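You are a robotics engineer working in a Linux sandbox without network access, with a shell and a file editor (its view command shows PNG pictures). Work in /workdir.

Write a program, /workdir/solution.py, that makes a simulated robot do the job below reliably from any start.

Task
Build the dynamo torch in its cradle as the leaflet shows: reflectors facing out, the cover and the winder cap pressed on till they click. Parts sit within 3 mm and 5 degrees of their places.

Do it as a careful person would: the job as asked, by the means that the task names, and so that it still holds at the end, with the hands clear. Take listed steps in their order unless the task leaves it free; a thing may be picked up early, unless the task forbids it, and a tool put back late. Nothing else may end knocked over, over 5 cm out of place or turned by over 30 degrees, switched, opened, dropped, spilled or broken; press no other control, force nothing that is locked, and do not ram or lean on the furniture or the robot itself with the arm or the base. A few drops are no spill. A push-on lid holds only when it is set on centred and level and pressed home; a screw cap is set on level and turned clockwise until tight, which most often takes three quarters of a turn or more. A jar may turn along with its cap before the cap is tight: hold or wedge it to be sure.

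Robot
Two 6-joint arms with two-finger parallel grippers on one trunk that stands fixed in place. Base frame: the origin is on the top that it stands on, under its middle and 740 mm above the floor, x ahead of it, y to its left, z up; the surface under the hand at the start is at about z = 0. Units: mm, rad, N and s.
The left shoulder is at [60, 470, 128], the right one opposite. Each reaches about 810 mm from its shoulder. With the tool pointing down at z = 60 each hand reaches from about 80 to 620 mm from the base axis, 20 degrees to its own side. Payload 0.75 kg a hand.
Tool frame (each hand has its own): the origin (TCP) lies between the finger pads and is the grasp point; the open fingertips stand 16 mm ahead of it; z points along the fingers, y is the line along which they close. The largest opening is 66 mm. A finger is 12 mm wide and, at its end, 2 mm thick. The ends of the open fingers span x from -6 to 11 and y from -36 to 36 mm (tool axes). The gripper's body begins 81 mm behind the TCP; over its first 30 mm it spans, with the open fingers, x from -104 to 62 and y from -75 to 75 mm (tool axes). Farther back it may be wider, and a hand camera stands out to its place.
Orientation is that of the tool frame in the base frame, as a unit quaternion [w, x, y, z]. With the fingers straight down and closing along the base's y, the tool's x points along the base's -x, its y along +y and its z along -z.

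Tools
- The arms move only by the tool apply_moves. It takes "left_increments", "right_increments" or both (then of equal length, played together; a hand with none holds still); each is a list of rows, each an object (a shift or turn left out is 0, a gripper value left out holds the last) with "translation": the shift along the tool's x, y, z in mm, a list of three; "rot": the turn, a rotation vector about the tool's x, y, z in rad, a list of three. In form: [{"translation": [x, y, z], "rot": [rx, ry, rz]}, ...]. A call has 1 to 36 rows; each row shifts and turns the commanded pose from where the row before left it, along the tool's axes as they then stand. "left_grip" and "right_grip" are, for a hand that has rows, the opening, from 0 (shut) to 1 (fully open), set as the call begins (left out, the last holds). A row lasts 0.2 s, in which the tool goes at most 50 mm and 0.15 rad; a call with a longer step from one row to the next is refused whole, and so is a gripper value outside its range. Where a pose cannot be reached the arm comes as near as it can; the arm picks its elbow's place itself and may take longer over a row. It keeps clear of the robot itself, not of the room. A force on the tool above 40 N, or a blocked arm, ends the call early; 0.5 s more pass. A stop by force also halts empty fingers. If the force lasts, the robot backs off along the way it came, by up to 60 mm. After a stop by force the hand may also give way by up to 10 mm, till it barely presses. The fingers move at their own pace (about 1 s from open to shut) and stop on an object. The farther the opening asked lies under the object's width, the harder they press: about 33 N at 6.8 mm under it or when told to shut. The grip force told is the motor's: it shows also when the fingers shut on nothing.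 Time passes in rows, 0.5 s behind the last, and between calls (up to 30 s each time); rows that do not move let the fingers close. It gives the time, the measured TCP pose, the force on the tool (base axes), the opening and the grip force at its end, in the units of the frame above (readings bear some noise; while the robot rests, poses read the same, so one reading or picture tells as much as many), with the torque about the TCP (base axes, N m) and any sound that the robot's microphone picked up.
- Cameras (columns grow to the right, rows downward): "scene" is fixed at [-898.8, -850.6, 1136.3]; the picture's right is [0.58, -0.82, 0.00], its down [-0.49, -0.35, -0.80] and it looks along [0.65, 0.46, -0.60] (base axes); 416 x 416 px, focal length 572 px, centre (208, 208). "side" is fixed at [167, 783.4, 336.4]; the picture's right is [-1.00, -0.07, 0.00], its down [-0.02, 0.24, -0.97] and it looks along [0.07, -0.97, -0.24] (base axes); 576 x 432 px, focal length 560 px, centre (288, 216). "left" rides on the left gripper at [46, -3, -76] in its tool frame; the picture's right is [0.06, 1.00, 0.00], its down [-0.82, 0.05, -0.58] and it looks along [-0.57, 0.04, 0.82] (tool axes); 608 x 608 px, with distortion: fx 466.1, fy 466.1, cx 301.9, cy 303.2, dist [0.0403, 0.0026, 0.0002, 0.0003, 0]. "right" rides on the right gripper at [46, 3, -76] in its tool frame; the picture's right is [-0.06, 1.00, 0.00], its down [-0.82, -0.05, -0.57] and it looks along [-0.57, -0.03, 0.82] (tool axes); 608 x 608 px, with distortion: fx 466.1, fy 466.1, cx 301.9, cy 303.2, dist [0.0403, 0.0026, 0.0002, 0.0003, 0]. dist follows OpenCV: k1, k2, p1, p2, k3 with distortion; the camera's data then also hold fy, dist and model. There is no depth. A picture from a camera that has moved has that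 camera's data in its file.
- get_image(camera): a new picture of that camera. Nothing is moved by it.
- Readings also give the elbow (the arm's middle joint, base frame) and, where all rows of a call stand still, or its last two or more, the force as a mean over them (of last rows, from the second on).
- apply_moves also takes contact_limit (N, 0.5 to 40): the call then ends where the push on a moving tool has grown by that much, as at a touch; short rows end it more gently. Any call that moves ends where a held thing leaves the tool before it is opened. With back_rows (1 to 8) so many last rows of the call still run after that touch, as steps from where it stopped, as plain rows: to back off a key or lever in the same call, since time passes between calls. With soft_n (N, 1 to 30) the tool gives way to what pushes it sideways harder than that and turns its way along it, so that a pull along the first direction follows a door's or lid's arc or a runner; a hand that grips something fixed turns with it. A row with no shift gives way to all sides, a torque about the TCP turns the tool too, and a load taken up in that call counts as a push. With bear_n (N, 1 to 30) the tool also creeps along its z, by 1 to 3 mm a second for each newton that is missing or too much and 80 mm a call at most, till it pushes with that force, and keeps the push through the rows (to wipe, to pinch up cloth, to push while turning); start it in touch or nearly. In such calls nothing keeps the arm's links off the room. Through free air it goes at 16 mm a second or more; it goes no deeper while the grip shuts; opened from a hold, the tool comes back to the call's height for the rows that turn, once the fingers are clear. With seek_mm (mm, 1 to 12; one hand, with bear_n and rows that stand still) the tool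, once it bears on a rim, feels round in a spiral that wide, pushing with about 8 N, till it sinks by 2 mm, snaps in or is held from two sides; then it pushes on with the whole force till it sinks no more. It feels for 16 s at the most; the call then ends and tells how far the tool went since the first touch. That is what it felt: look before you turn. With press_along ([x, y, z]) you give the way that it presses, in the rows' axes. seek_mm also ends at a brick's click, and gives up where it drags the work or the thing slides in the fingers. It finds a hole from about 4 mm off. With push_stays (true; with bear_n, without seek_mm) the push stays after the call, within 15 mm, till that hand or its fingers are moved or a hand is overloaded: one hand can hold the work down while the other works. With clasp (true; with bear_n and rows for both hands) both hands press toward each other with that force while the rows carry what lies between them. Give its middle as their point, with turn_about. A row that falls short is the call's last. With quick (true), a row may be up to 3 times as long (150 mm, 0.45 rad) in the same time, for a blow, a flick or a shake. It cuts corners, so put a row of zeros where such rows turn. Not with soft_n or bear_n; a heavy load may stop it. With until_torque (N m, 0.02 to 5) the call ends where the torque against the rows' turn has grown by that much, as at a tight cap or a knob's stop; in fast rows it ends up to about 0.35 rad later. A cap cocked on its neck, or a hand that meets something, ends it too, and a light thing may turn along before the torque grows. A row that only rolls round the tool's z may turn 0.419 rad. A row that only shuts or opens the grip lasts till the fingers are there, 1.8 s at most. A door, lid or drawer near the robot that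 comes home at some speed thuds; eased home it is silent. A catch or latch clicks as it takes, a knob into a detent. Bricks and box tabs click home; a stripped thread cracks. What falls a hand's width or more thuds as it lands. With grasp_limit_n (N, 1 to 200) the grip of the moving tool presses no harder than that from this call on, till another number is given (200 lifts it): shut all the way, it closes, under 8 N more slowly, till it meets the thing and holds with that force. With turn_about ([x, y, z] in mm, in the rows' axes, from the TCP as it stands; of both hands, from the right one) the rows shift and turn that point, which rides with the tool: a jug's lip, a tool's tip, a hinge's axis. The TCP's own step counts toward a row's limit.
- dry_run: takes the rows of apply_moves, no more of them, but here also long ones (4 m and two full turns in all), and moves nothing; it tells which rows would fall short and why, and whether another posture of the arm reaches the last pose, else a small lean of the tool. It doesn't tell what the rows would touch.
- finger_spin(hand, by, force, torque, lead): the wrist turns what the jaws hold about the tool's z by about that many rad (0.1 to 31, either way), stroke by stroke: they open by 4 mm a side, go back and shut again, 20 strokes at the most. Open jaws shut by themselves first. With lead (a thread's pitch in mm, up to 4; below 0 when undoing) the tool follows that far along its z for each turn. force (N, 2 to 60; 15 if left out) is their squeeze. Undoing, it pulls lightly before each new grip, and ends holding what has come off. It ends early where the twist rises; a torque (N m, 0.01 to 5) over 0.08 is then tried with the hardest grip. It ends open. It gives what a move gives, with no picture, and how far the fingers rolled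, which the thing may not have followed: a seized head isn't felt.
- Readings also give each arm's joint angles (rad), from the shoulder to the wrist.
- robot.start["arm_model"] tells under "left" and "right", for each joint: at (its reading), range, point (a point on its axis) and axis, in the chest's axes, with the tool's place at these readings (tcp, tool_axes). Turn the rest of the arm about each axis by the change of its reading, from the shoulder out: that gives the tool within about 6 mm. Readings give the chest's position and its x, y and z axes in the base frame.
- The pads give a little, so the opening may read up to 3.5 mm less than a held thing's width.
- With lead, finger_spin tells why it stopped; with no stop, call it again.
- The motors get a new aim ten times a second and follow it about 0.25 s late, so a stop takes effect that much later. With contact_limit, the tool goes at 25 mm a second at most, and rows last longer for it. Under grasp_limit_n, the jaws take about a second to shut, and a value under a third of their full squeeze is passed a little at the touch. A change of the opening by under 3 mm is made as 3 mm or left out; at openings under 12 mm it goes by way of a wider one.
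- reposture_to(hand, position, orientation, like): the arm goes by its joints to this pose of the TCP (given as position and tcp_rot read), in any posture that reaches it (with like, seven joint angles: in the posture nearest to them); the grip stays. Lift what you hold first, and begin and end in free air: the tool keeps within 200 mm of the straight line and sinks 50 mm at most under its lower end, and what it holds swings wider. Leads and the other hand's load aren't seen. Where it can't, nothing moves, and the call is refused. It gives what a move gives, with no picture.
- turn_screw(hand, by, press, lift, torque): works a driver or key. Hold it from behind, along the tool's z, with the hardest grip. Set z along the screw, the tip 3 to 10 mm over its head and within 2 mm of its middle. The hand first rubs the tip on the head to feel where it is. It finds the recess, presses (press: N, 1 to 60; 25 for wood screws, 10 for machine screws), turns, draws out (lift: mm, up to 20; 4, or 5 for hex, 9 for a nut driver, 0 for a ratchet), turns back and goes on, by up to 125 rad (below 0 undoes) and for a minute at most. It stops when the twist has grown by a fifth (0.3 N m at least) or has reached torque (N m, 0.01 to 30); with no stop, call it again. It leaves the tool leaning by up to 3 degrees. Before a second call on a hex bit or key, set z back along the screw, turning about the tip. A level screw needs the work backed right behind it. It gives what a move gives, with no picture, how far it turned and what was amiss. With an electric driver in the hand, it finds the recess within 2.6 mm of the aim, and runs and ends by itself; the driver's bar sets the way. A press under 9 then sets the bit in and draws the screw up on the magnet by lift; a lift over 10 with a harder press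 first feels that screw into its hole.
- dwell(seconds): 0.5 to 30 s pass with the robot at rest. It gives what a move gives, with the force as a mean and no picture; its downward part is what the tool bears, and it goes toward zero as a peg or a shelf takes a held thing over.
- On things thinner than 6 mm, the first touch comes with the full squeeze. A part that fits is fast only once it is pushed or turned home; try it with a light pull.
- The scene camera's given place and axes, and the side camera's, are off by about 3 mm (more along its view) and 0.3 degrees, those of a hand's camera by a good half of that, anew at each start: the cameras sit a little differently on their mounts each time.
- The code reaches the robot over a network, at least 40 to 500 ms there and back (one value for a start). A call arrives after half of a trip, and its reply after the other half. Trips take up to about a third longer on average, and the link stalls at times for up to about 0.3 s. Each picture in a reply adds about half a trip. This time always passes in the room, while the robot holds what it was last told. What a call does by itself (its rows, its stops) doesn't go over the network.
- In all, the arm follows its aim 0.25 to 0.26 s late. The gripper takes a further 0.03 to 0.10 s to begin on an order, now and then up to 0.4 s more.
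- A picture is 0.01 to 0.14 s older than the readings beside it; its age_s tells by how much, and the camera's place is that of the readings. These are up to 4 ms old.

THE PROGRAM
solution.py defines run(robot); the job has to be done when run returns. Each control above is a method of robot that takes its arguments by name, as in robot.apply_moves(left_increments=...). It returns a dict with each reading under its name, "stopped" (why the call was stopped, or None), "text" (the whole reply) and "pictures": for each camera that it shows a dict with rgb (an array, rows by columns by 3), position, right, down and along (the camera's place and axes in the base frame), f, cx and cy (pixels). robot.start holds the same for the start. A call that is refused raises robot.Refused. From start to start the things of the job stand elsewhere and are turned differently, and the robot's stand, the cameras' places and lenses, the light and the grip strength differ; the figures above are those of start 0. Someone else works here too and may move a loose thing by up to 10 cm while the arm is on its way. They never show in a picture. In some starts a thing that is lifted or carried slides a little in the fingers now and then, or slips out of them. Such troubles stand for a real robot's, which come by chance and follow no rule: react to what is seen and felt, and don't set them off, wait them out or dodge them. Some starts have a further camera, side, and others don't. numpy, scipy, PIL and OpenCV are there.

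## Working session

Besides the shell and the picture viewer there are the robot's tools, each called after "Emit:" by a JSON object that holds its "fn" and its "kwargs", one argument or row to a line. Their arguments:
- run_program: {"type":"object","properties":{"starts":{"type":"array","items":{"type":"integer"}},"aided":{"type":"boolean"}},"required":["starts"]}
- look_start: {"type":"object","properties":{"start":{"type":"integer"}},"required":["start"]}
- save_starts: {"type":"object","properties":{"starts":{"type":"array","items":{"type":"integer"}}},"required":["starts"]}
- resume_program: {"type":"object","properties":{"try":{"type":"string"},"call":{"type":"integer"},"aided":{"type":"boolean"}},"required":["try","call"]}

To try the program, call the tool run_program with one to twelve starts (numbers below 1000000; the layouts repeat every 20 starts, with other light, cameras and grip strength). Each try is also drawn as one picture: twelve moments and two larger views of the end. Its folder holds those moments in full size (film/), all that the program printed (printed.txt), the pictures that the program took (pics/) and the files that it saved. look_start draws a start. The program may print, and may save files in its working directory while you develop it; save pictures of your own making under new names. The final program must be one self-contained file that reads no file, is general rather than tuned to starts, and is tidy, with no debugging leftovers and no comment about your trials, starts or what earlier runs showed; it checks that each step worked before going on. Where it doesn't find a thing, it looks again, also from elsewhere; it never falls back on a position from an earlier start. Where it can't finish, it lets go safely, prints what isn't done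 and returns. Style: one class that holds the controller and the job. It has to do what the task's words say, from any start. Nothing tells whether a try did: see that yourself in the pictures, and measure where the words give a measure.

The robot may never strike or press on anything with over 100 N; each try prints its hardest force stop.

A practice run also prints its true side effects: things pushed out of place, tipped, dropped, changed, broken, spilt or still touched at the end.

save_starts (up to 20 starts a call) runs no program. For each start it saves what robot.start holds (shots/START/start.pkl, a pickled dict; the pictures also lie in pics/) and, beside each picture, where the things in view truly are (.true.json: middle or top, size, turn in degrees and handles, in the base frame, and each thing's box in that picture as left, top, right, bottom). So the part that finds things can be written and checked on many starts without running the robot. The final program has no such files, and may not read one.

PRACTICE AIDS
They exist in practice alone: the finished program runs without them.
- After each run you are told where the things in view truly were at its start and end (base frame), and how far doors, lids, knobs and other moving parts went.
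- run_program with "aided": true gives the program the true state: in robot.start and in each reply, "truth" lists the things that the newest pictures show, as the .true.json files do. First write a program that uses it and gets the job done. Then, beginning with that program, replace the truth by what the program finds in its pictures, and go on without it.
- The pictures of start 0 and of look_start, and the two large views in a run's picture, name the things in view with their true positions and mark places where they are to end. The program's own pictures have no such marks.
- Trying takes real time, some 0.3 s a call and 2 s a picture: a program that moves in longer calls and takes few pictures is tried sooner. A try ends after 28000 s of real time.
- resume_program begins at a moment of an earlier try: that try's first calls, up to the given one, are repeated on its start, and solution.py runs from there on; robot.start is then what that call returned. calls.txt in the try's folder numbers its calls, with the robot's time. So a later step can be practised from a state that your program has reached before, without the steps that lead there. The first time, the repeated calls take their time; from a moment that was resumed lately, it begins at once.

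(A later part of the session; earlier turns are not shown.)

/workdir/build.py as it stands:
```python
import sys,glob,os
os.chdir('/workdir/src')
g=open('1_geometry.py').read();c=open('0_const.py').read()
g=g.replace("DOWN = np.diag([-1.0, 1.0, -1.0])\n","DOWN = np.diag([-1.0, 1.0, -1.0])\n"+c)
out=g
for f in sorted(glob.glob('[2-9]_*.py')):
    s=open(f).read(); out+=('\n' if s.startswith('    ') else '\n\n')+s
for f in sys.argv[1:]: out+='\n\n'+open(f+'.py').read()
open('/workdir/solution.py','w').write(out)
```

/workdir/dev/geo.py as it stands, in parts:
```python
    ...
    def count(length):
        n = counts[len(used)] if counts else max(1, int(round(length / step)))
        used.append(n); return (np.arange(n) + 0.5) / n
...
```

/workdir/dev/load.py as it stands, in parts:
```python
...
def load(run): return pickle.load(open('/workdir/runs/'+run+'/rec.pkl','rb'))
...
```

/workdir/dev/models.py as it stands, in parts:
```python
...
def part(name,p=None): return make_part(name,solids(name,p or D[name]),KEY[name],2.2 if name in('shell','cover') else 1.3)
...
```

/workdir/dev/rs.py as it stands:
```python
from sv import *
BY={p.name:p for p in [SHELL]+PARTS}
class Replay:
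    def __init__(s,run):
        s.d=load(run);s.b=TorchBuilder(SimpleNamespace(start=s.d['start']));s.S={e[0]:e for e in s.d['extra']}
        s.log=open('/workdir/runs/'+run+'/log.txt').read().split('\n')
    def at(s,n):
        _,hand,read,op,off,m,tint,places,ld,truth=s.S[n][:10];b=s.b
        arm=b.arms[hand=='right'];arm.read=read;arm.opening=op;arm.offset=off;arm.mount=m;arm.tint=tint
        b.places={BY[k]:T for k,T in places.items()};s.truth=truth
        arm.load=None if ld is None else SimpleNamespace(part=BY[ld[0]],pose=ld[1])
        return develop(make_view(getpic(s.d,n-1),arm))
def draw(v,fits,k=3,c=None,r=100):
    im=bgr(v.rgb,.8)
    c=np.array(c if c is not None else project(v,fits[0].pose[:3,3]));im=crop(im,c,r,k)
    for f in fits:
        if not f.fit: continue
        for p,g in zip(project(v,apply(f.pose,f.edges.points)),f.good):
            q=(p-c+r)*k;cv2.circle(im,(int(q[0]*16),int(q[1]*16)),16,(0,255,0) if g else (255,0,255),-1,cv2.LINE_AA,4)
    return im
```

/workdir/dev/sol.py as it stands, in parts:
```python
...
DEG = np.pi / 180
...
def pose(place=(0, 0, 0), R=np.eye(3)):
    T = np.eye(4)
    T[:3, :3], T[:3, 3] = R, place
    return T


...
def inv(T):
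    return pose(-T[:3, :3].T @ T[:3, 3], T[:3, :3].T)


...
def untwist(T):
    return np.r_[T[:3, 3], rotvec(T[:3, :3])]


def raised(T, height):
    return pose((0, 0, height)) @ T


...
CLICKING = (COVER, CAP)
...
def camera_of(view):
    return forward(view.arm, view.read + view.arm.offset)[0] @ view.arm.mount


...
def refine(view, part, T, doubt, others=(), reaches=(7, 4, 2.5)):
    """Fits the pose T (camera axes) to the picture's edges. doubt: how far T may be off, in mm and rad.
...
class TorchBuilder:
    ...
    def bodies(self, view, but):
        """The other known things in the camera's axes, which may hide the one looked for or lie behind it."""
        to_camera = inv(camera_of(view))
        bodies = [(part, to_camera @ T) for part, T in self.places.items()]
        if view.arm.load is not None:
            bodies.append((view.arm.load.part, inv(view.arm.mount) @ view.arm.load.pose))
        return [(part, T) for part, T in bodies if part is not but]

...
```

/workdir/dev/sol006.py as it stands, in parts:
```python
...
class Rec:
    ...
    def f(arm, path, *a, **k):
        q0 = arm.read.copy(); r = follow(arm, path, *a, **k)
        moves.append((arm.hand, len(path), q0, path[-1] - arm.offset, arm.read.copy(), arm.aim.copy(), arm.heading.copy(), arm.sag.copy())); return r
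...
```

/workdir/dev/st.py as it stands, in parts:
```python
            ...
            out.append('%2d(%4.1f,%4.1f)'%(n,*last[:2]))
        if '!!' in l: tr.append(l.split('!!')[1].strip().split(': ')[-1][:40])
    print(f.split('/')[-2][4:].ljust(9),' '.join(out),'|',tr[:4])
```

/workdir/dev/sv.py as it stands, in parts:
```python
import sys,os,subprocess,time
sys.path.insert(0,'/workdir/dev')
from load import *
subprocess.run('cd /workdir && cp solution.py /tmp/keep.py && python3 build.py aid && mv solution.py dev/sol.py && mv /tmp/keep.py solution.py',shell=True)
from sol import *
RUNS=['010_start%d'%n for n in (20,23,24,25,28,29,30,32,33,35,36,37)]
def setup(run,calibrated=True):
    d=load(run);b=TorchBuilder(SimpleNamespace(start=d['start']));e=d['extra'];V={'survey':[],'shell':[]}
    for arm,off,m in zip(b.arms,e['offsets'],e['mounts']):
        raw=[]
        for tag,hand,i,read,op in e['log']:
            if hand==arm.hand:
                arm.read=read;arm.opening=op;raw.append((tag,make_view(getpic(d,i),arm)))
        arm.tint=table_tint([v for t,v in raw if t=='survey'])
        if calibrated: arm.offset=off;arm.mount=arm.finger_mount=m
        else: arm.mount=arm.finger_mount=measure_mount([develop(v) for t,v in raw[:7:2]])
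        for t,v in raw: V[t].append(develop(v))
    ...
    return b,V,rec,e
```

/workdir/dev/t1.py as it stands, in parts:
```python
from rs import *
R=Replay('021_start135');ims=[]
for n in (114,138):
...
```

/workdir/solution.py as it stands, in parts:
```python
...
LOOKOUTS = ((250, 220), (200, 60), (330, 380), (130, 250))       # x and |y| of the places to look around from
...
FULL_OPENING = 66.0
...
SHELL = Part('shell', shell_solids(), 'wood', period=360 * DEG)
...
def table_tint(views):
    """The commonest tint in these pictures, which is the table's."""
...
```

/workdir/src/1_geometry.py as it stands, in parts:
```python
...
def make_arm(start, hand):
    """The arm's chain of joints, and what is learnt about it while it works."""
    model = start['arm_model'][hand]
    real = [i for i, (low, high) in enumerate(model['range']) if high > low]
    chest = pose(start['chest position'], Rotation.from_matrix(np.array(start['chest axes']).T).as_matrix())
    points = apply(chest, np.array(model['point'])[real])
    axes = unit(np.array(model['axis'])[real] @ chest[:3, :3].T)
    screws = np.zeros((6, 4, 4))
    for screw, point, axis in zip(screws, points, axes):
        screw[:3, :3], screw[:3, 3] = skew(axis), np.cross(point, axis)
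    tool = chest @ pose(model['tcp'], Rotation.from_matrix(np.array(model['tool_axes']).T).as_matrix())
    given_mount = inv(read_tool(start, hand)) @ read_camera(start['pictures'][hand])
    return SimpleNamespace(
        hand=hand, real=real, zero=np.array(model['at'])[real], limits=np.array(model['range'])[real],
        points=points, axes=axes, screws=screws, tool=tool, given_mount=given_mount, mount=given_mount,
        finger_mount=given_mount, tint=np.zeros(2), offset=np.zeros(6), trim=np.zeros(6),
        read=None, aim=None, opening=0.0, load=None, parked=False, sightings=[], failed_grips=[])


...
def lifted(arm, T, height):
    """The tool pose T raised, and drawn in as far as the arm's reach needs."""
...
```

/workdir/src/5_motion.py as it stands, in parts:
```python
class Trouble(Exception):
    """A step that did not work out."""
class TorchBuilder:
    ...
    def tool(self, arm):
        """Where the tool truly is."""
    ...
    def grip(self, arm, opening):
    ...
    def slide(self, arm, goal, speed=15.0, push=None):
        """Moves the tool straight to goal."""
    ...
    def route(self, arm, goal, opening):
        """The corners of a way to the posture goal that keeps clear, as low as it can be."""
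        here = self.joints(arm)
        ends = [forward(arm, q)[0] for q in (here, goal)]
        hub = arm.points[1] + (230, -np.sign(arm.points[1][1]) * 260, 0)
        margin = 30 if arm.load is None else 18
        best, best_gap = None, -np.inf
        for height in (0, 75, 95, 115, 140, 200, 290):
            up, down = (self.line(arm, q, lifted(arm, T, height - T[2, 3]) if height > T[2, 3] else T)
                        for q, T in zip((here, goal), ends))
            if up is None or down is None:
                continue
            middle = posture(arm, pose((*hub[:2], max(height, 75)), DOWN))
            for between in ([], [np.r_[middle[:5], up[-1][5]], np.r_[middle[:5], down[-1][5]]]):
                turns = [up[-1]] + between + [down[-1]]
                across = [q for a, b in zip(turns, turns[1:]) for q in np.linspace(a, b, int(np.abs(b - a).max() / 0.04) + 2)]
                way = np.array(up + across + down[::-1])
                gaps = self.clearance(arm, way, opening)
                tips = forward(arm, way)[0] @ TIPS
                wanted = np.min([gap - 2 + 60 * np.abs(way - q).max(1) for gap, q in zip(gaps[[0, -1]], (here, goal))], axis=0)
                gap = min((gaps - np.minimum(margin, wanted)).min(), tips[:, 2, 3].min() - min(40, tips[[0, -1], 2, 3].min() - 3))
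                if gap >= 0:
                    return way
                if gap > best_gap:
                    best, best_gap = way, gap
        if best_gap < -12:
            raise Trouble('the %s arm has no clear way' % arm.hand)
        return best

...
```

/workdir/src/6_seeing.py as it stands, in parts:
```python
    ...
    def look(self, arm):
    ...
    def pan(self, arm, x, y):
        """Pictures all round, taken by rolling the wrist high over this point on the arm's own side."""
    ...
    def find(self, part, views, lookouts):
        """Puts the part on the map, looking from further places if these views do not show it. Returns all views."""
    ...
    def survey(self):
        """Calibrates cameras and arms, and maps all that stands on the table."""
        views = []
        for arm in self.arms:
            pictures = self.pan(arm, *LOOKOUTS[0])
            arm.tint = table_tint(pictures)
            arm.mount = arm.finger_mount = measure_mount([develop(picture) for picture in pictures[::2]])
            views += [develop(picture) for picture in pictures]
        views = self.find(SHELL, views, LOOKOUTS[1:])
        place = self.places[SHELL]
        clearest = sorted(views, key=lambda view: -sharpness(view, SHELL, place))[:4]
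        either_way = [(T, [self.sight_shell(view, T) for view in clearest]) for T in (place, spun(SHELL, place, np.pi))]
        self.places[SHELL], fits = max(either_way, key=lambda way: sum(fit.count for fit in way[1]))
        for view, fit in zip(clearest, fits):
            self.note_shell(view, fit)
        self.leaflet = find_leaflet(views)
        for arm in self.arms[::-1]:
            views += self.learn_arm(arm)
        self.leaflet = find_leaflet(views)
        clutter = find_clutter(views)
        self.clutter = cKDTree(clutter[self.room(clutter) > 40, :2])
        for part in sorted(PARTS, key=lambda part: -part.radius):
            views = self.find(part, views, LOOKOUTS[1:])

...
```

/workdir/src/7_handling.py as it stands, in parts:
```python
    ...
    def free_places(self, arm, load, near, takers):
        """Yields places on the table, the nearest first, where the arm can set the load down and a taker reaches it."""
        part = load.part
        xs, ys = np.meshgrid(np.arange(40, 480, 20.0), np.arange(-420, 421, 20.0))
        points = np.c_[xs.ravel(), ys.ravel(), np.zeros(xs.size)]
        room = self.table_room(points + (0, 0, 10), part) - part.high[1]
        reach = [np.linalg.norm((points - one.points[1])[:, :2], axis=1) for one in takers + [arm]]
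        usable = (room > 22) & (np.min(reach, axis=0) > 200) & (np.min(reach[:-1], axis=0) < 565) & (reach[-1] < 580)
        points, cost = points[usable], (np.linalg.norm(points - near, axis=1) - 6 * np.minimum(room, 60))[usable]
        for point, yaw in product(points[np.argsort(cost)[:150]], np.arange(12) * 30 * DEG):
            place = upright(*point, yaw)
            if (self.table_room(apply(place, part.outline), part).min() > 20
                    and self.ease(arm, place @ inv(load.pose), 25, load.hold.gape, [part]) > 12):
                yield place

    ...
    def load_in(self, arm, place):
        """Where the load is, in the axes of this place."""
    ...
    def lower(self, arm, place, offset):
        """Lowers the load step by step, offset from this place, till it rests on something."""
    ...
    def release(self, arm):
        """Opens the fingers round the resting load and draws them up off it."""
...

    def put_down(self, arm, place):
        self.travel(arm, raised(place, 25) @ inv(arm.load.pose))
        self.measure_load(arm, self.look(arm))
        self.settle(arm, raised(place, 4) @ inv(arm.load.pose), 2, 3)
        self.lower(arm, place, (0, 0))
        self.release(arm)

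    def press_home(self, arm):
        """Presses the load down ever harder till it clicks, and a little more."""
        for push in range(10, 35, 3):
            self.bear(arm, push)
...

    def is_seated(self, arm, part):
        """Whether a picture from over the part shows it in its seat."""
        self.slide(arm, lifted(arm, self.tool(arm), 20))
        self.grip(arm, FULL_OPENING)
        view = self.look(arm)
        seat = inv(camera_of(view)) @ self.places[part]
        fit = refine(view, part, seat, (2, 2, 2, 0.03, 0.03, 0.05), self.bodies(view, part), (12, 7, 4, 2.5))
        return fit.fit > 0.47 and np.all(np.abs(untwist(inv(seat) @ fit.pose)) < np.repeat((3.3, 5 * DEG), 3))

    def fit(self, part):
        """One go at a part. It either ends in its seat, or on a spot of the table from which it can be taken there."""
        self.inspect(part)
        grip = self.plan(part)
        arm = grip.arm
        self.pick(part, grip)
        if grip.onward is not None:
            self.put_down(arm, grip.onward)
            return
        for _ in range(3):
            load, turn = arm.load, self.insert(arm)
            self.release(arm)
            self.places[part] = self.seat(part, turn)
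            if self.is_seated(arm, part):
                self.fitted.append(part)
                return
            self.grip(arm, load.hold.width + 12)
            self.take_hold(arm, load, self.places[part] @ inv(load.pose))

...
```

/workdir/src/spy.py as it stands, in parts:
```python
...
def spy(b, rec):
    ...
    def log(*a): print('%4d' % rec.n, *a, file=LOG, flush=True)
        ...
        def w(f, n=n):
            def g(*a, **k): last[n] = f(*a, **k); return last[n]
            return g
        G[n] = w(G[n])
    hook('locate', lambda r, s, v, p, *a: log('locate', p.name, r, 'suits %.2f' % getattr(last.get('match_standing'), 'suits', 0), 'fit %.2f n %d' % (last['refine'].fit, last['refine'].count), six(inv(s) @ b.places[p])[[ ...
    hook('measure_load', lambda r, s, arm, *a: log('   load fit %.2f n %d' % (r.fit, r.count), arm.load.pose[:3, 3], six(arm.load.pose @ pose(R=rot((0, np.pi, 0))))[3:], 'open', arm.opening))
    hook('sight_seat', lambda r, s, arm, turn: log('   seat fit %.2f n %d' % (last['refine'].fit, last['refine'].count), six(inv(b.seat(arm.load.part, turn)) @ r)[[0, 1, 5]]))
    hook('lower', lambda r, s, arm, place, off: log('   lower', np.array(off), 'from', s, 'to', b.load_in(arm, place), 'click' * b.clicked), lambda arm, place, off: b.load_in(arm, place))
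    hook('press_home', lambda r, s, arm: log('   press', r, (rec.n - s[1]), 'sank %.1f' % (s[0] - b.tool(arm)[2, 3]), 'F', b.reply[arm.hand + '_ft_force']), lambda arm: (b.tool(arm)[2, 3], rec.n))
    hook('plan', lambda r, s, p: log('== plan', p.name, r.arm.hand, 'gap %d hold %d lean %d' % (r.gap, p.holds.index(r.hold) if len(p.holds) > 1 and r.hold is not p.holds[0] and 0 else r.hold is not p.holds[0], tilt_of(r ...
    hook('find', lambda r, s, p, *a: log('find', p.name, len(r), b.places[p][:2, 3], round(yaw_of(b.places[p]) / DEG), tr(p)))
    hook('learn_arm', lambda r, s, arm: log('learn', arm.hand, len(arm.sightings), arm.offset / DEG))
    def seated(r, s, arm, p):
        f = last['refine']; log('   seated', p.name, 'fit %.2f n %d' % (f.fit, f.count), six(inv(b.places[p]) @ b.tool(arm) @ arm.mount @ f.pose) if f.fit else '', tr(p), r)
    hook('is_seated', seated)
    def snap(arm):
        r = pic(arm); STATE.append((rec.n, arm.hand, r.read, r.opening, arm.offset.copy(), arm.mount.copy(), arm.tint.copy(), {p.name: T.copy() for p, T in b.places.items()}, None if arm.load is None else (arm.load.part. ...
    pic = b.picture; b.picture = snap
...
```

View /workdir/pics/t.png

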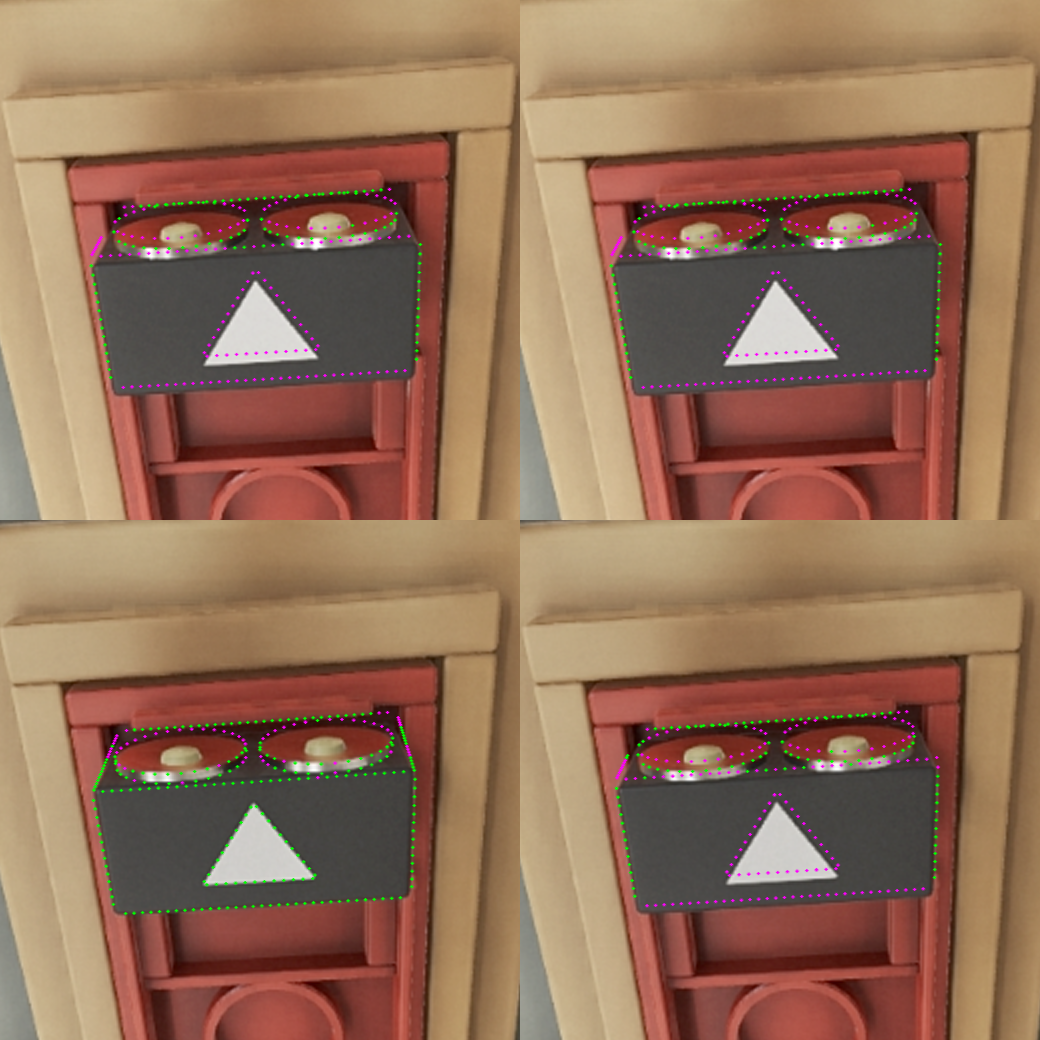

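```bash
cd /workdir; grep -B1 -A2 'locate .* False' runs/01[1-39]_*/log.txt runs/02*/log.txt | cut -c6-175 | sed 's/log.txt//' | head -60
cd dev; cat > t2.py <<'E'
from rs import *
import glob,re
res={}
for run in ['021_start135','021_start130','021_start464','020_start121','020_start126','021_start256']:
    R=Replay(run)
    for l in R.log:
        if 'seated' not in l: continue
        n=int(l.split()[0]);part=BY[l.split('seated ')[1].split(' fit')[0]]
        if part in CLICKING: continue
        for low in (0,part.rim):
            v=R.at(n);b=R.b
            seat=inv(camera_of(v))@raised(b.places[part],-low);ok=[]
            for x,y in ((0,0),(1.5,0),(-1.5,0),(0,1.5),(0,-1.5)):
                fit=refine(v,part,seat@pose((x,y,0)),(2,2,2,.03,.03,.05),b.bodies(v,part),(12,7,4,2.5))
                ok.append(round(fit.fit*100) if fit.fit and np.all(np.abs(untwist(inv(seat) @ fit.pose)) < np.repeat((3.3, 5 * DEG), 3)) else 0)
            res.setdefault((part.name,low),[]).append('%d/%d'%(ok[0],max(ok)))
for k,v in res.items(): print(k,v)
E
python3 t2.py
```

```text
011_start1/- 150 == plan dynamo left gap 65 
011_start1/: 153 locate dynamo False suits 0.02 fit 0.83 n 93 [0. 0. 0. 0.] [377.56 334.45   0.3 ] 0 T [413.0, 378.0, 9.0] y-174.0 t0
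011_start1/- 153 !! dynamo: the dynamo is not where it was
011_start1/- 153 == plan dynamo left gap 65 
011_start1/: 156 locate dynamo False suits 0.02 fit 0.83 n 93 [0. 0. 0. 0.] [377.56 334.45   0.3 ] 0 T [413.0, 378.0, 9.0] y-174.0 t0
011_start1/- 162 find dynamo 3 [422.44 374.47] 0 T [413.0, 378.0, 9.0] y-174.0 t0
011_start1/- 165 locate dynamo True suits 0.84 fit 0.80 n 93 [ 0.24 -0.08  0.44  0.  ] [422.68 374.39   0.44] 0 T [413.0, 378.0, 9.0] y-174.0 t0

011_start4/- 418 == plan winder cap right gap 27 [460. -80.]
011_start4/: 421 locate winder cap False suits 0.39 fit 0.09 n 4 [0. 0. 0. 0.] [471.02 -19.16   0.  ] 0 T [503.0, 26.0, 6.0] y-59.0 t0
011_start4/- 427 find winder cap 3 [507.77  21.65] 0 T [503.0, 26.0, 6.0] y-59.0 t0
011_start4/- 430 locate winder cap True suits 0.95 fit 0.98 n 62 [-0.34 -0.71 -0.84 -0.  ] [507.43  20.94  -0.84] 0 T [503.0, 26.0, 6.0] y-59.0 t0

012_start100/- 219 == plan drive gear right gap 25 
012_start100/: 222 locate drive gear False suits 0.00 fit 0.73 n 183 [0. 0. 0. 0.] [ 348.68 -113.02    0.06] 6 T [339.0, -56.0, 15.0] y-164.0 t0
012_start100/- 222 !! drive gear: the drive gear is not where it was
012_start100/- 222 == plan drive gear right gap 25 
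012_start100/: 225 locate drive gear False suits 0.36 fit 0.12 n 31 [0. 0. 0. 0.] [ 348.68 -113.02    0.06] 6 T [339.0, -56.0, 15.0] y-164.0 t0
012_start100/- 231 find drive gear 3 [344.67 -55.72] 0 T [339.0, -56.0, 15.0] y-164.0 t0
012_start100/- 234 locate drive gear True suits 0.95 fit 0.80 n 194 [-0.59 -1.11 -0.34 12.  ] [344.08 -56.83  -0.34] 12 T [339.0, -56.0, 15.0] y-164.0 t0

012_start107/-  83 == plan reflector block left gap 40 
012_start107/:  86 locate reflector block False suits 0.02 fit 0.62 n 115 [0. 0. 0. 0.] [345.95 213.68   0.54] 8 T [313.0, 119.0, 13.0] y7.0 t0
012_start107/-  86 !! reflector block: the reflector block is not where it was
012_start107/-  86 == plan reflector block left gap 40 
012_start107/:  89 locate reflector block False suits 0.03 fit 0.62 n 115 [0. 0. 0. 0.] [345.95 213.68   0.54] 8 T [313.0, 119.0, 13.0] y7.0 t0
012_start107/-  95 find reflector block 3 [312.71 119.91] 0 T [313.0, 119.0, 13.0] y7.0 t0
012_start107/-  98 locate reflector block True suits 0.87 fit 0.92 n 196 [ 0.26 -1.08 -0.    6.98] [312.97 118.84  -0.  ] 7 T [313.0, 119.0, 13.0] y7.0 t0

012_start109/-  82 == plan reflector block left gap 42 
012_start109/:  85 locate reflector block False suits 0.22 fit 0.90 n 192 [0. 0. 0. 0.] [136.82  96.5   -0.21] 4 T [89.0, 136.0, 13.0] y7.0 t0
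012_start109/-  85 !! reflector block: the reflector block is not where it was
012_start109/-  85 == plan reflector block left gap 42 
012_start109/:  88 locate reflector block False suits 0.32 fit 0.90 n 192 [0. 0. 0. 0.] [136.82  96.5   -0.21] 4 T [75.0, 149.0, 13.0] y7.0 t0
012_start109/-  94 find reflector block 3 [ 83.47 149.51] 15 T [75.0, 149.0, 13.0] y7.0 t0
012_start109/-  97 locate reflector block True suits 0.90 fit 0.92 n 197 [ 0.54  0.82 -0.03 -8.07] [ 83.78 150.45  -0.03] 7 T [75.0, 149.0, 13.0] y7.0 t0

013_start111/- 493 == plan winder cap right gap 75 
013_start111/: 496 locate winder cap False suits 0.00 fit 0.96 n 52 [0. 0. 0. 0.] [ 219.89 -271.47    0.08] 0 T [199.0, -318.0, 6.0] y-113.0 t0
013_start111/- 496 !! winder cap: the winder cap is not where it was
013_start111/- 496 == plan winder cap right gap 75 
013_start111/: 499 locate winder cap False suits 0.00 fit 0.96 n 52 [0. 0. 0. 0.] [ 219.89 -271.47    0.08] 0 T [199.0, -318.0, 6.0] y-113.0 t0
013_start111/- 505 find winder cap 3 [ 199.13 -320.4 ] 0 T [199.0, -318.0, 6.0] y-113.0 t0
013_start111/- 508 locate winder cap True suits 0.95 fit 0.96 n 52 [-0.32  0.22  0.01 -0.  ] [ 198.82 -320.18    0.01] 0 T [199.0, -318.0, 6.0] y-113.0 t0

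013_start113/-  84 == plan reflector block left gap 6 
013_start113/:  87 locate reflector block False suits 0.18 fit 0.84 n 178 [0. 0. 0. 0.] [174.07 377.39   0.62] 6 T [152.0, 320.0, 13.0] y4.0 t0
013_start113/-  87 !! reflector block: the reflector block is not where it was
013_start113/-  87 == plan reflector block left gap 6 
013_start113/:  90 locate reflector block False suits 0.73 fit 0.24 n 54 [0. 0. 0. 0.] [174.07 377.39   0.62] 6 T [143.0, 294.0, 13.0] y1.0 t0
013_start113/-  96 find reflector block 3 [146.8  294.24] 0 T [143.0, 294.0, 13.0] y1.0 t0
013_start113/-  99 locate reflector block True suits 0.89 fit 0.93 n 199 [ 0.28 -0.71  0.36  1.02] [147.08 293.54   0.36] 1 T [143.0, 294.0, 13.0] y1.0 t0

013_start114/- 331 locate cover True suits 0.90 fit 0.82 n 111 [-1.7  -5.23  0.38 -0.07] [237.26 -64.61  -0.64] 0 T [237.0, -74.0, 13.0] y-1.0 t0
013_start114/: 333 locate cover False suits 0.53 fit 0.16 n 23 [0. 0. 0. 0.] [237.26 -64.61  -0.64] 0 T [222.0, -116.0, 13.0] y-4.0 t0
013_start114/- 333 !! cover: the cover is not where it was
013_start114/- 333 == plan cover left gap 65 
013_start114/: 336 locate cover False suits 0.64 fit 0.05 n 12 [0. 0. 0. 0.] [237.26 -64.61  -0.64] 0 T [222.0, -116.0, 13.0] y-4.0 t0
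013_start114/- 342 find cover 3 [ 217.62 -120.46] 0 T [222.0, -116.0, 13.0] y-4.0 t0
013_start114/- 345 locate cover True suits 0.86 fit 0.91 n 231 [ 0.32  3.85 -1.05 -4.44] [ 217.94 -116.62   -1.05] -4 T [222.0, -116.0, 13.0] y-4.0 t0
('reflector block', 0) ['42/81', '79/79', '95/95', '100/100', '97/97', '97/97', '97/97']
('reflector block', 6) ['26/30', '22/23', '0/19', '0/28', '0/0', '0/0', '0/0']
('cell pack', 0) ['94/94', '87/95', '97/97', '91/92', '89/91', '77/90']
('cell pack', 6) ['0/0', '0/0', '0/0', '0/0', '0/0', '0/0']
('dynamo', 0) ['74/74', '71/71', '65/68', '74/74', '71/74', '71/72']
('dynamo', 6) ['0/65', '54/56', '51/56', '54/59', '58/59', '59/60']
('small gear', 0) ['62/62', '62/64', '58/58', '61/61', '61/62', '66/69']
('small gear', 10) ['0/17', '26/34', '25/34', '32/33', '33/36', '28/31']
('drive gear', 0) ['71/71', '69/70', '65/66', '71/71', '70/70', '68/68']
('drive gear', 9) ['48/52', '46/48', '34/37', '47/51', '50/53', '42/45']
('winder', 0) ['83/83', '82/82', '81/81', '84/85', '85/86', '82/83']
('winder', 10) ['48/53', '42/49', '0/52', '49/58', '0/45', '44/47']
```

```bash
cd /workdir/dev; cat > t2.py <<'E'
from rs import *
import glob,re
res={}
for run in ['021_start135','021_start130','021_start464','020_start121','020_start126','021_start256','020_start124','020_start125','021_start138','021_start242']:
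    R=Replay(run)
    for l in R.log:
        if 'seated' not in l: continue
        n=int(l.split()[0]);part=BY[l.split('seated ')[1].split(' fit')[0]]
        if part in CLICKING: continue
        for low in (0,part.rim):
            v=R.at(n);b=R.b
            seat=inv(camera_of(v))@raised(b.places[part],-low);ok=[0];no=[0]
            for s in ((0,0,0),(1.5,0,0),(-1.5,0,0),(0,0,part.rim)):
                fit=refine(v,part,seat@pose(s),(2,2,2,.03,.03,.05),b.bodies(v,part),(12,7,4,2.5))
                (ok if fit.fit and np.all(np.abs(untwist(inv(seat) @ fit.pose)) < np.repeat((3.3, 5 * DEG), 3)) else no).append(round(fit.fit*100))
            res.setdefault((part.name,low),[]).append('%d/%d'%(max(ok),max(no)))
for k,v in res.items(): print(k,*v)
E
python3 t2.py
```

```text
('reflector block', 0) 81/0 79/0 95/0 100/0 97/0 97/0 97/0 100/0 97/0 98/0 77/0
('reflector block', 6) 30/42 22/79 19/95 28/100 0/97 0/97 0/97 18/100 0/98 0/99 0/78
('cell pack', 0) 94/0 95/0 97/0 92/0 93/0 90/0 95/0 85/0 90/0 100/40
('cell pack', 6) 0/96 0/95 0/97 0/91 0/89 0/89 0/95 0/82 0/89 0/100
('dynamo', 0) 74/0 71/31 68/41 74/27 74/32 72/34 71/36 71/34 70/35 75/33
('dynamo', 6) 65/77 56/71 52/65 54/74 59/71 59/71 53/66 55/71 51/60 59/73
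('small gear', 0) 62/57 64/12 58/57 61/10 62/10 69/46 63/24 64/11 62/62 63/24
('small gear', 10) 17/62 30/62 25/58 33/61 36/61 31/66 32/63 31/61 29/61 28/63
('drive gear', 0) 71/34 70/23 66/32 71/19 70/28 68/30 66/25 67/32 66/33 72/25
('drive gear', 9) 52/71 48/69 37/65 51/71 53/70 45/68 48/66 40/66 43/66 52/72
('winder', 0) 83/44 82/42 81/44 85/42 86/82 83/43 87/42 80/44 83/46 84/40
('winder', 10) 48/83 45/82 52/81 49/84 45/85 45/82 45/87 50/80 47/83 55/84
```

```bash
cd /workdir; df -h . | tail -1; cp -r src old/src_b; python3 - <<'E'
import re
def sub(f,a,b,n=1):
    s=open('src/'+f).read(); assert s.count(a)>=1,(f,a); 
    if n: assert s.count(a)==n,(f,a,s.count(a))
    open('src/'+f,'w').write(s.replace(a,b))
sub('1_geometry.py','failed_grips','failures')
sub('7_handling.py','failed_grips','failures',0)
sub('5_motion.py','for height in (0, 75, 95, 115, 140, 200, 290):','for height in (75, 95, 115, 140, 200, 290, 0):')
sub('5_motion.py','"""The corners of a way to the posture goal that keeps clear, as low as it can be."""','"""The corners of a way to the posture goal that keeps clear: over the loose parts, and no higher than need be."""')
sub('7_handling.py','''        points, cost = points[usable]''','''        for T in arm.failures:
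            usable &= np.linalg.norm((points - T[:3, 3])[:, :2], axis=1) > 50
        points, cost = points[usable]''')
sub('7_handling.py','''    def put_down(self, arm, place):
''','''    def put_down(self, arm, place):
        """Sets the load down on this place of the table."""
''')
sub('7_handling.py','''        self.lower(arm, place, (0, 0))
        self.release(arm)
''','''        self.lower(arm, place, (0, 0))
        if self.load_in(arm, place)[2] > 8:
            arm.failures.append(self.tool(arm))
            raise Trouble('the %s does not get down to the table' % arm.load.part.name)
        self.release(arm)
''')
s=open('src/7_handling.py').read()
a=s.index('    def is_seated');b=s.index('    def fit(')
s=s[:a]+'''    def is_seated(self, arm, part):
        """Whether a picture from over the part shows it in its seat, and not on the seat's rim or elsewhere."""
        self.slide(arm, lifted(arm, self.tool(arm), 20))
        self.grip(arm, FULL_OPENING)
        view = self.look(arm)
        seat = inv(camera_of(view)) @ self.places[part]
        fits = [refine(view, part, seat @ pose(shift), (2, 2, 2, 0.03, 0.03, 0.05), self.bodies(view, part), (12, 7, 4, 2.5))
                for shift in ((0, 0, 0), (1.5, 0, 0), (-1.5, 0, 0), (0, 0, part.rim))]
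        least = max(0.47, max(fit.fit for fit in fits) - 0.06)
        return any(fit.fit > least and np.all(np.abs(untwist(inv(seat) @ fit.pose)) < np.repeat((3.3, 5 * DEG), 3)) for fit in fits)

'''+s[b:]
s=s.replace("            if self.is_seated(arm, part):","            if part in CLICKING or self.is_seated(arm, part):")
open('src/7_handling.py','w').write(s)
sub('6_seeing.py','''        views = []
        for arm in self.arms:
            pictures = self.pan(arm, *LOOKOUTS[0])
            arm.tint = table_tint(pictures)
''','''        views = []
        for arm in self.arms:
            pictures = self.pan(arm, *LOOKOUTS[0])
            arm.tint, arm.sightings = table_tint(pictures), []
''')
sub('6_seeing.py','''        views = self.find(SHELL, views, LOOKOUTS[1:])
''','''        self.places, self.leaflet, self.clutter = {}, None, None
        views = self.find(SHELL, views, LOOKOUTS[1:])
''')
sub('spy.py',"p.holds.index(r.hold) if len(p.holds) > 1 and r.hold is not p.holds[0] and 0 else r.hold is not p.holds[0]","r.hold is not p.holds[0]")
sub('spy.py',"def g(*a, **k): last[n] = f(*a, **k); return last[n]","def g(*a, **k): last[n] = f(*a, **k); last[n + 's'] = last.get(n + 's', [])[-3:] + [last[n]]; return last[n]")
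sub('spy.py',"f = last['refine']; log('   seated'","f = max(last['refines'][:3], key=lambda f: f.fit); log('   seated'")
sub('spy.py',"log('   press', r,","log('   press', r, 'seated' * r,")
E
python3 build.py rec spy; python3 -m py_compile solution.py; sed -i "s/if '!!' in l: tr/if '!!' in l and 'is built' not in l and '!! time' not in l: tr/" dev/st.py
```

```text
/dev/vda        252G  3.6G   78G   5% /
```

Emit:
{"fn": "run_program", "kwargs": {
  "starts": [102,106,109,112,114,1,111],
  "aided": true
}}

```text
start 102: the program ran to its end; ended at 518 s after 395 calls; force stops 0; side effects: none; picture: runs/022_start102/film.png
truly, at the start (base frame, mm): reflector block middle [224.0, 212.0, 13.0], turned -57.0 degrees; cell pack middle [320.0, 118.0, 11.0], turned -96.0 degrees; dynamo middle [212.0, 269.0, 9.0], turned 170.0 degrees; small gear middle [50.0, 81.0, 7.0], turned -25.0 degrees; drive gear middle [280.0, -115.0, 15.0], turned -143.0 degrees; torch winder middle [17.0, -314.0, 13.0], turned -49.0 degrees; torch cover middle [396.0, -210.0, 13.0], turned -151.0 degrees; winder cap middle [143.0, -61.0, 6.0], turned -8.0 degrees; leaflet middle [470.0, 90.0, 133.0], turned -97.0 degrees; torch shell middle [208.0, 56.0, 29.0], turned -93.0 degrees; insulating tape middle [526.0, 579.0, 10.0], turned -93.0 degrees
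truly, at the end (base frame, mm): reflector block middle [211.0, 109.0, 29.0], turned -93.0 degrees; cell pack middle [209.0, 86.0, 27.0], turned -93.0 degrees; dynamo middle [208.0, 62.0, 25.0], turned -104.0 degrees; small gear middle [207.0, 41.0, 36.0], turned 6.0 degrees; drive gear middle [205.0, 13.0, 52.0], turned 87.0 degrees; torch winder middle [207.0, 37.0, 62.0], turned -93.0 degrees; torch cover middle [207.0, 56.0, 35.0], turned -93.0 degrees; winder cap middle [205.0, 13.0, 67.0], turned -160.0 degrees; parts bin middle [468.0, -499.0, 63.0], turned -3.0 degrees; insulating tape middle [526.0, 579.0, 10.0], turned -93.0 degrees; leaflet middle [470.0, 90.0, 133.0], turned -97.0 degrees; torch shell middle [207.0, 56.0, 29.0], turned -93.0 degrees
The torch is built.
time 517.5 395 fitted 8

start 106: the program ran to its end; ended at 552 s after 397 calls; force stops 0; side effects: none; picture: runs/022_start106/film.png
truly, at the start (base frame, mm): reflector block middle [407.0, -14.0, 13.0], turned -167.0 degrees; cell pack middle [158.0, 126.0, 11.0], turned -136.0 degrees; dynamo middle [401.0, 65.0, 9.0], turned 150.0 degrees; small gear middle [440.0, 219.0, 7.0], turned 70.0 degrees; drive gear middle [187.0, -119.0, 15.0], turned -123.0 degrees; torch winder middle [51.0, -162.0, 13.0], turned -107.0 degrees; torch cover middle [293.0, -225.0, 13.0], turned -144.0 degrees; winder cap middle [109.0, -100.0, 6.0], turned -133.0 degrees; torch shell middle [295.0, 29.0, 29.0], turned -95.0 degrees; leaflet middle [560.0, -62.0, 133.0], turned -93.0 degrees; parts bin middle [536.0, -535.0, 63.0], turned -5.0 degrees
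truly, at the end (base frame, mm): reflector block middle [300.0, 82.0, 29.0], turned -95.0 degrees; cell pack middle [298.0, 58.0, 27.0], turned -95.0 degrees; dynamo middle [296.0, 34.0, 25.0], turned -155.0 degrees; small gear middle [294.0, 14.0, 36.0], turned 153.0 degrees; drive gear middle [291.0, -15.0, 52.0], turned 85.0 degrees; torch winder middle [293.0, 9.0, 62.0], turned -95.0 degrees; torch cover middle [295.0, 28.0, 35.0], turned -95.0 degrees; winder cap middle [291.0, -15.0, 67.0], turned 133.0 degrees; parts bin middle [536.0, -535.0, 63.0], turned -5.0 degrees; insulating tape middle [632.0, 541.0, 10.0], turned -95.0 degrees
The torch is built.
time 551.8 397 fitted 8

start 109: the program ran to its end; ended at 522 s after 395 calls; force stops 0; side effects: none; picture: runs/022_start109/film.png
truly, at the start (base frame, mm): reflector block middle [129.0, 96.0, 13.0], turned 4.0 degrees; cell pack middle [229.0, 365.0, 11.0], turned -52.0 degrees; dynamo middle [352.0, 311.0, 9.0], turned 72.0 degrees; small gear middle [433.0, 325.0, 7.0], turned 12.0 degrees; drive gear middle [145.0, -159.0, 15.0], turned -66.0 degrees; torch winder middle [220.0, 83.0, 13.0], turned 82.0 degrees; torch cover middle [462.0, -277.0, 13.0], turned 20.0 degrees; winder cap middle [365.0, -164.0, 6.0], turned -172.0 degrees; torch shell middle [348.0, 14.0, 29.0], turned -84.0 degrees; leaflet middle [533.0, 38.0, 133.0], turned -82.0 degrees
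truly, at the end (base frame, mm): reflector block middle [343.0, 67.0, 29.0], turned -84.0 degrees; cell pack middle [345.0, 43.0, 27.0], turned -84.0 degrees; dynamo middle [348.0, 19.0, 25.0], turned 171.0 degrees; small gear middle [350.0, -2.0, 36.0], turned 48.0 degrees; drive gear middle [353.0, -30.0, 52.0], turned -174.0 degrees; torch winder middle [351.0, -7.0, 62.0], turned -84.0 degrees; torch cover middle [348.0, 13.0, 35.0], turned -84.0 degrees; winder cap middle [353.0, -30.0, 67.0], turned 104.0 degrees; insulating tape middle [582.0, 580.0, 10.0], turned -84.0 degrees; parts bin middle [691.0, -494.0, 63.0], turned 6.0 degrees
The torch is built.
time 521.9 395 fitted 8

start 112: the program ran to its end; ended at 687 s after 441 calls; force stops 0; side effects: none; picture: runs/022_start112/film.png
truly, at the start (base frame, mm): reflector block middle [256.0, 235.0, 13.0], turned -3.0 degrees; cell pack middle [61.0, 168.0, 11.0], turned -140.0 degrees; dynamo middle [334.0, 191.0, 9.0], turned 10.0 degrees; small gear middle [295.0, 414.0, 7.0], turned 40.0 degrees; drive gear middle [163.0, -65.0, 15.0], turned 129.0 degrees; torch winder middle [68.0, -252.0, 13.0], turned -139.0 degrees; torch cover middle [330.0, -233.0, 13.0], turned 78.0 degrees; winder cap middle [201.0, -156.0, 6.0], turned 23.0 degrees; leaflet middle [471.0, 259.0, 133.0], turned -86.0 degrees; torch shell middle [214.0, 100.0, 29.0], turned -83.0 degrees; parts bin middle [568.0, -400.0, 63.0], turned 7.0 degrees
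truly, at the end (base frame, mm): reflector block middle [208.0, 153.0, 29.0], turned -83.0 degrees; cell pack middle [211.0, 131.0, 27.0], turned -83.0 degrees; dynamo middle [213.0, 106.0, 25.0], turned 19.0 degrees; small gear middle [216.0, 85.0, 36.0], turned 112.0 degrees; drive gear middle [219.0, 57.0, 52.0], turned -173.0 degrees; torch winder middle [216.0, 80.0, 62.0], turned -82.0 degrees; torch cover middle [214.0, 100.0, 35.0], turned -83.0 degrees; winder cap middle [219.0, 57.0, 67.0], turned -61.0 degrees; leaflet middle [471.0, 259.0, 133.0], turned -86.0 degrees; parts bin middle [568.0, -400.0, 63.0], turned 7.0 degrees; insulating tape middle [436.0, 672.0, 10.0], turned -83.0 degrees; torch shell middle [214.0, 100.0, 29.0], turned -83.0 degrees
Setback: the small gear is not where it was.
Setback: the fingers have no good hold of the drive gear.
The torch is built.
time 686.5 441 fitted 8

start 114: the program ran to its end; ended at 632 s after 460 calls; force stops 0; side effects: none; picture: runs/022_start114/film.png
truly, at the start (base frame, mm): reflector block middle [205.0, 141.0, 13.0], turned 132.0 degrees; cell pack middle [316.0, 345.0, 11.0], turned -40.0 degrees; dynamo middle [442.0, 245.0, 9.0], turned 83.0 degrees; small gear middle [405.0, 331.0, 7.0], turned 114.0 degrees; drive gear middle [446.0, 29.0, 15.0], turned -48.0 degrees; torch winder middle [112.0, -7.0, 13.0], turned -115.0 degrees; torch cover middle [369.0, -226.0, 13.0], turned -121.0 degrees; winder cap middle [207.0, 260.0, 6.0], turned 64.0 degrees; torch shell middle [348.0, 128.0, 29.0], turned -83.0 degrees; leaflet middle [587.0, 259.0, 133.0], turned -81.0 degrees
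truly, at the end (base frame, mm): reflector block middle [342.0, 182.0, 29.0], turned -83.0 degrees; cell pack middle [345.0, 159.0, 27.0], turned 98.0 degrees; dynamo middle [348.0, 134.0, 25.0], turned 91.0 degrees; small gear middle [351.0, 114.0, 36.0], turned 152.0 degrees; drive gear middle [354.0, 86.0, 52.0], turned 97.0 degrees; torch winder middle [351.0, 110.0, 62.0], turned -83.0 degrees; torch cover middle [349.0, 128.0, 35.0], turned -83.0 degrees; winder cap middle [354.0, 86.0, 67.0], turned 161.0 degrees; leaflet middle [587.0, 259.0, 133.0], turned -81.0 degrees; torch shell middle [349.0, 128.0, 29.0], turned -82.0 degrees; insulating tape middle [566.0, 701.0, 10.0], turned -83.0 degrees
Setback: the cell pack is not where it was.
The torch is built.
time 631.9 460 fitted 8

start 1: the program ran to its end; ended at 541 s after 359 calls; force stops 0; side effects: none; picture: runs/022_start1/film.png
truly, at the start (base frame, mm): reflector block middle [82.0, 170.0, 13.0], turned -68.0 degrees; cell pack middle [208.0, 191.0, 11.0], turned -88.0 degrees; dynamo middle [369.0, 338.0, 9.0], turned -174.0 degrees; small gear middle [296.0, 204.0, 7.0], turned 115.0 degrees; drive gear middle [215.0, -138.0, 15.0], turned -3.0 degrees; torch winder middle [119.0, -107.0, 13.0], turned -139.0 degrees; torch cover middle [225.0, -244.0, 13.0], turned -168.0 degrees; winder cap middle [143.0, -51.0, 6.0], turned -34.0 degrees; leaflet middle [520.0, 37.0, 133.0], turned -92.0 degrees; torch shell middle [233.0, 38.0, 29.0], turned -91.0 degrees
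truly, at the end (base frame, mm): reflector block middle [234.0, 92.0, 29.0], turned -91.0 degrees; cell pack middle [235.0, 70.0, 27.0], turned -91.0 degrees; dynamo middle [234.0, 44.0, 25.0], turned -84.0 degrees; small gear middle [234.0, 23.0, 36.0], turned -157.0 degrees; drive gear middle [234.0, -4.0, 52.0], turned -91.0 degrees; torch winder middle [235.0, 20.0, 62.0], turned -91.0 degrees; torch cover middle [234.0, 39.0, 35.0], turned -91.0 degrees; winder cap middle [234.0, -4.0, 67.0], turned -126.0 degrees; parts bin middle [516.0, -506.0, 63.0], turned -1.0 degrees; insulating tape middle [531.0, 574.0, 10.0], turned -91.0 degrees
The torch is built.
time 541.2 359 fitted 8

start 111: the program ran to its end; ended at 548 s after 361 calls; force stops 0; side effects: none; picture: runs/022_start111/film.png
truly, at the start (base frame, mm): reflector block middle [289.0, 165.0, 13.0], turned -40.0 degrees; cell pack middle [186.0, 214.0, 11.0], turned -86.0 degrees; dynamo middle [237.0, -5.0, 9.0], turned -97.0 degrees; small gear middle [138.0, 100.0, 7.0], turned -60.0 degrees; drive gear middle [201.0, -134.0, 15.0], turned 77.0 degrees; torch winder middle [165.0, -283.0, 13.0], turned -116.0 degrees; torch cover middle [394.0, -300.0, 13.0], turned 137.0 degrees; winder cap middle [219.0, -269.0, 6.0], turned -112.0 degrees; torch shell middle [316.0, -59.0, 29.0], turned -95.0 degrees; leaflet middle [557.0, 31.0, 133.0], turned -81.0 degrees
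truly, at the end (base frame, mm): reflector block middle [321.0, -5.0, 29.0], turned -95.0 degrees; cell pack middle [318.0, -27.0, 27.0], turned -95.0 degrees; dynamo middle [316.0, -52.0, 25.0], turned 166.0 degrees; small gear middle [314.0, -73.0, 36.0], turned -157.0 degrees; drive gear middle [312.0, -101.0, 52.0], turned -6.0 degrees; torch winder middle [314.0, -77.0, 62.0], turned -95.0 degrees; torch cover middle [316.0, -58.0, 35.0], turned -95.0 degrees; winder cap middle [312.0, -101.0, 67.0], turned 152.0 degrees; parts bin middle [553.0, -624.0, 63.0], turned -5.0 degrees; torch shell middle [316.0, -58.0, 29.0], turned -95.0 degrees
The torch is built.
time 547.5 361 fitted 8
```

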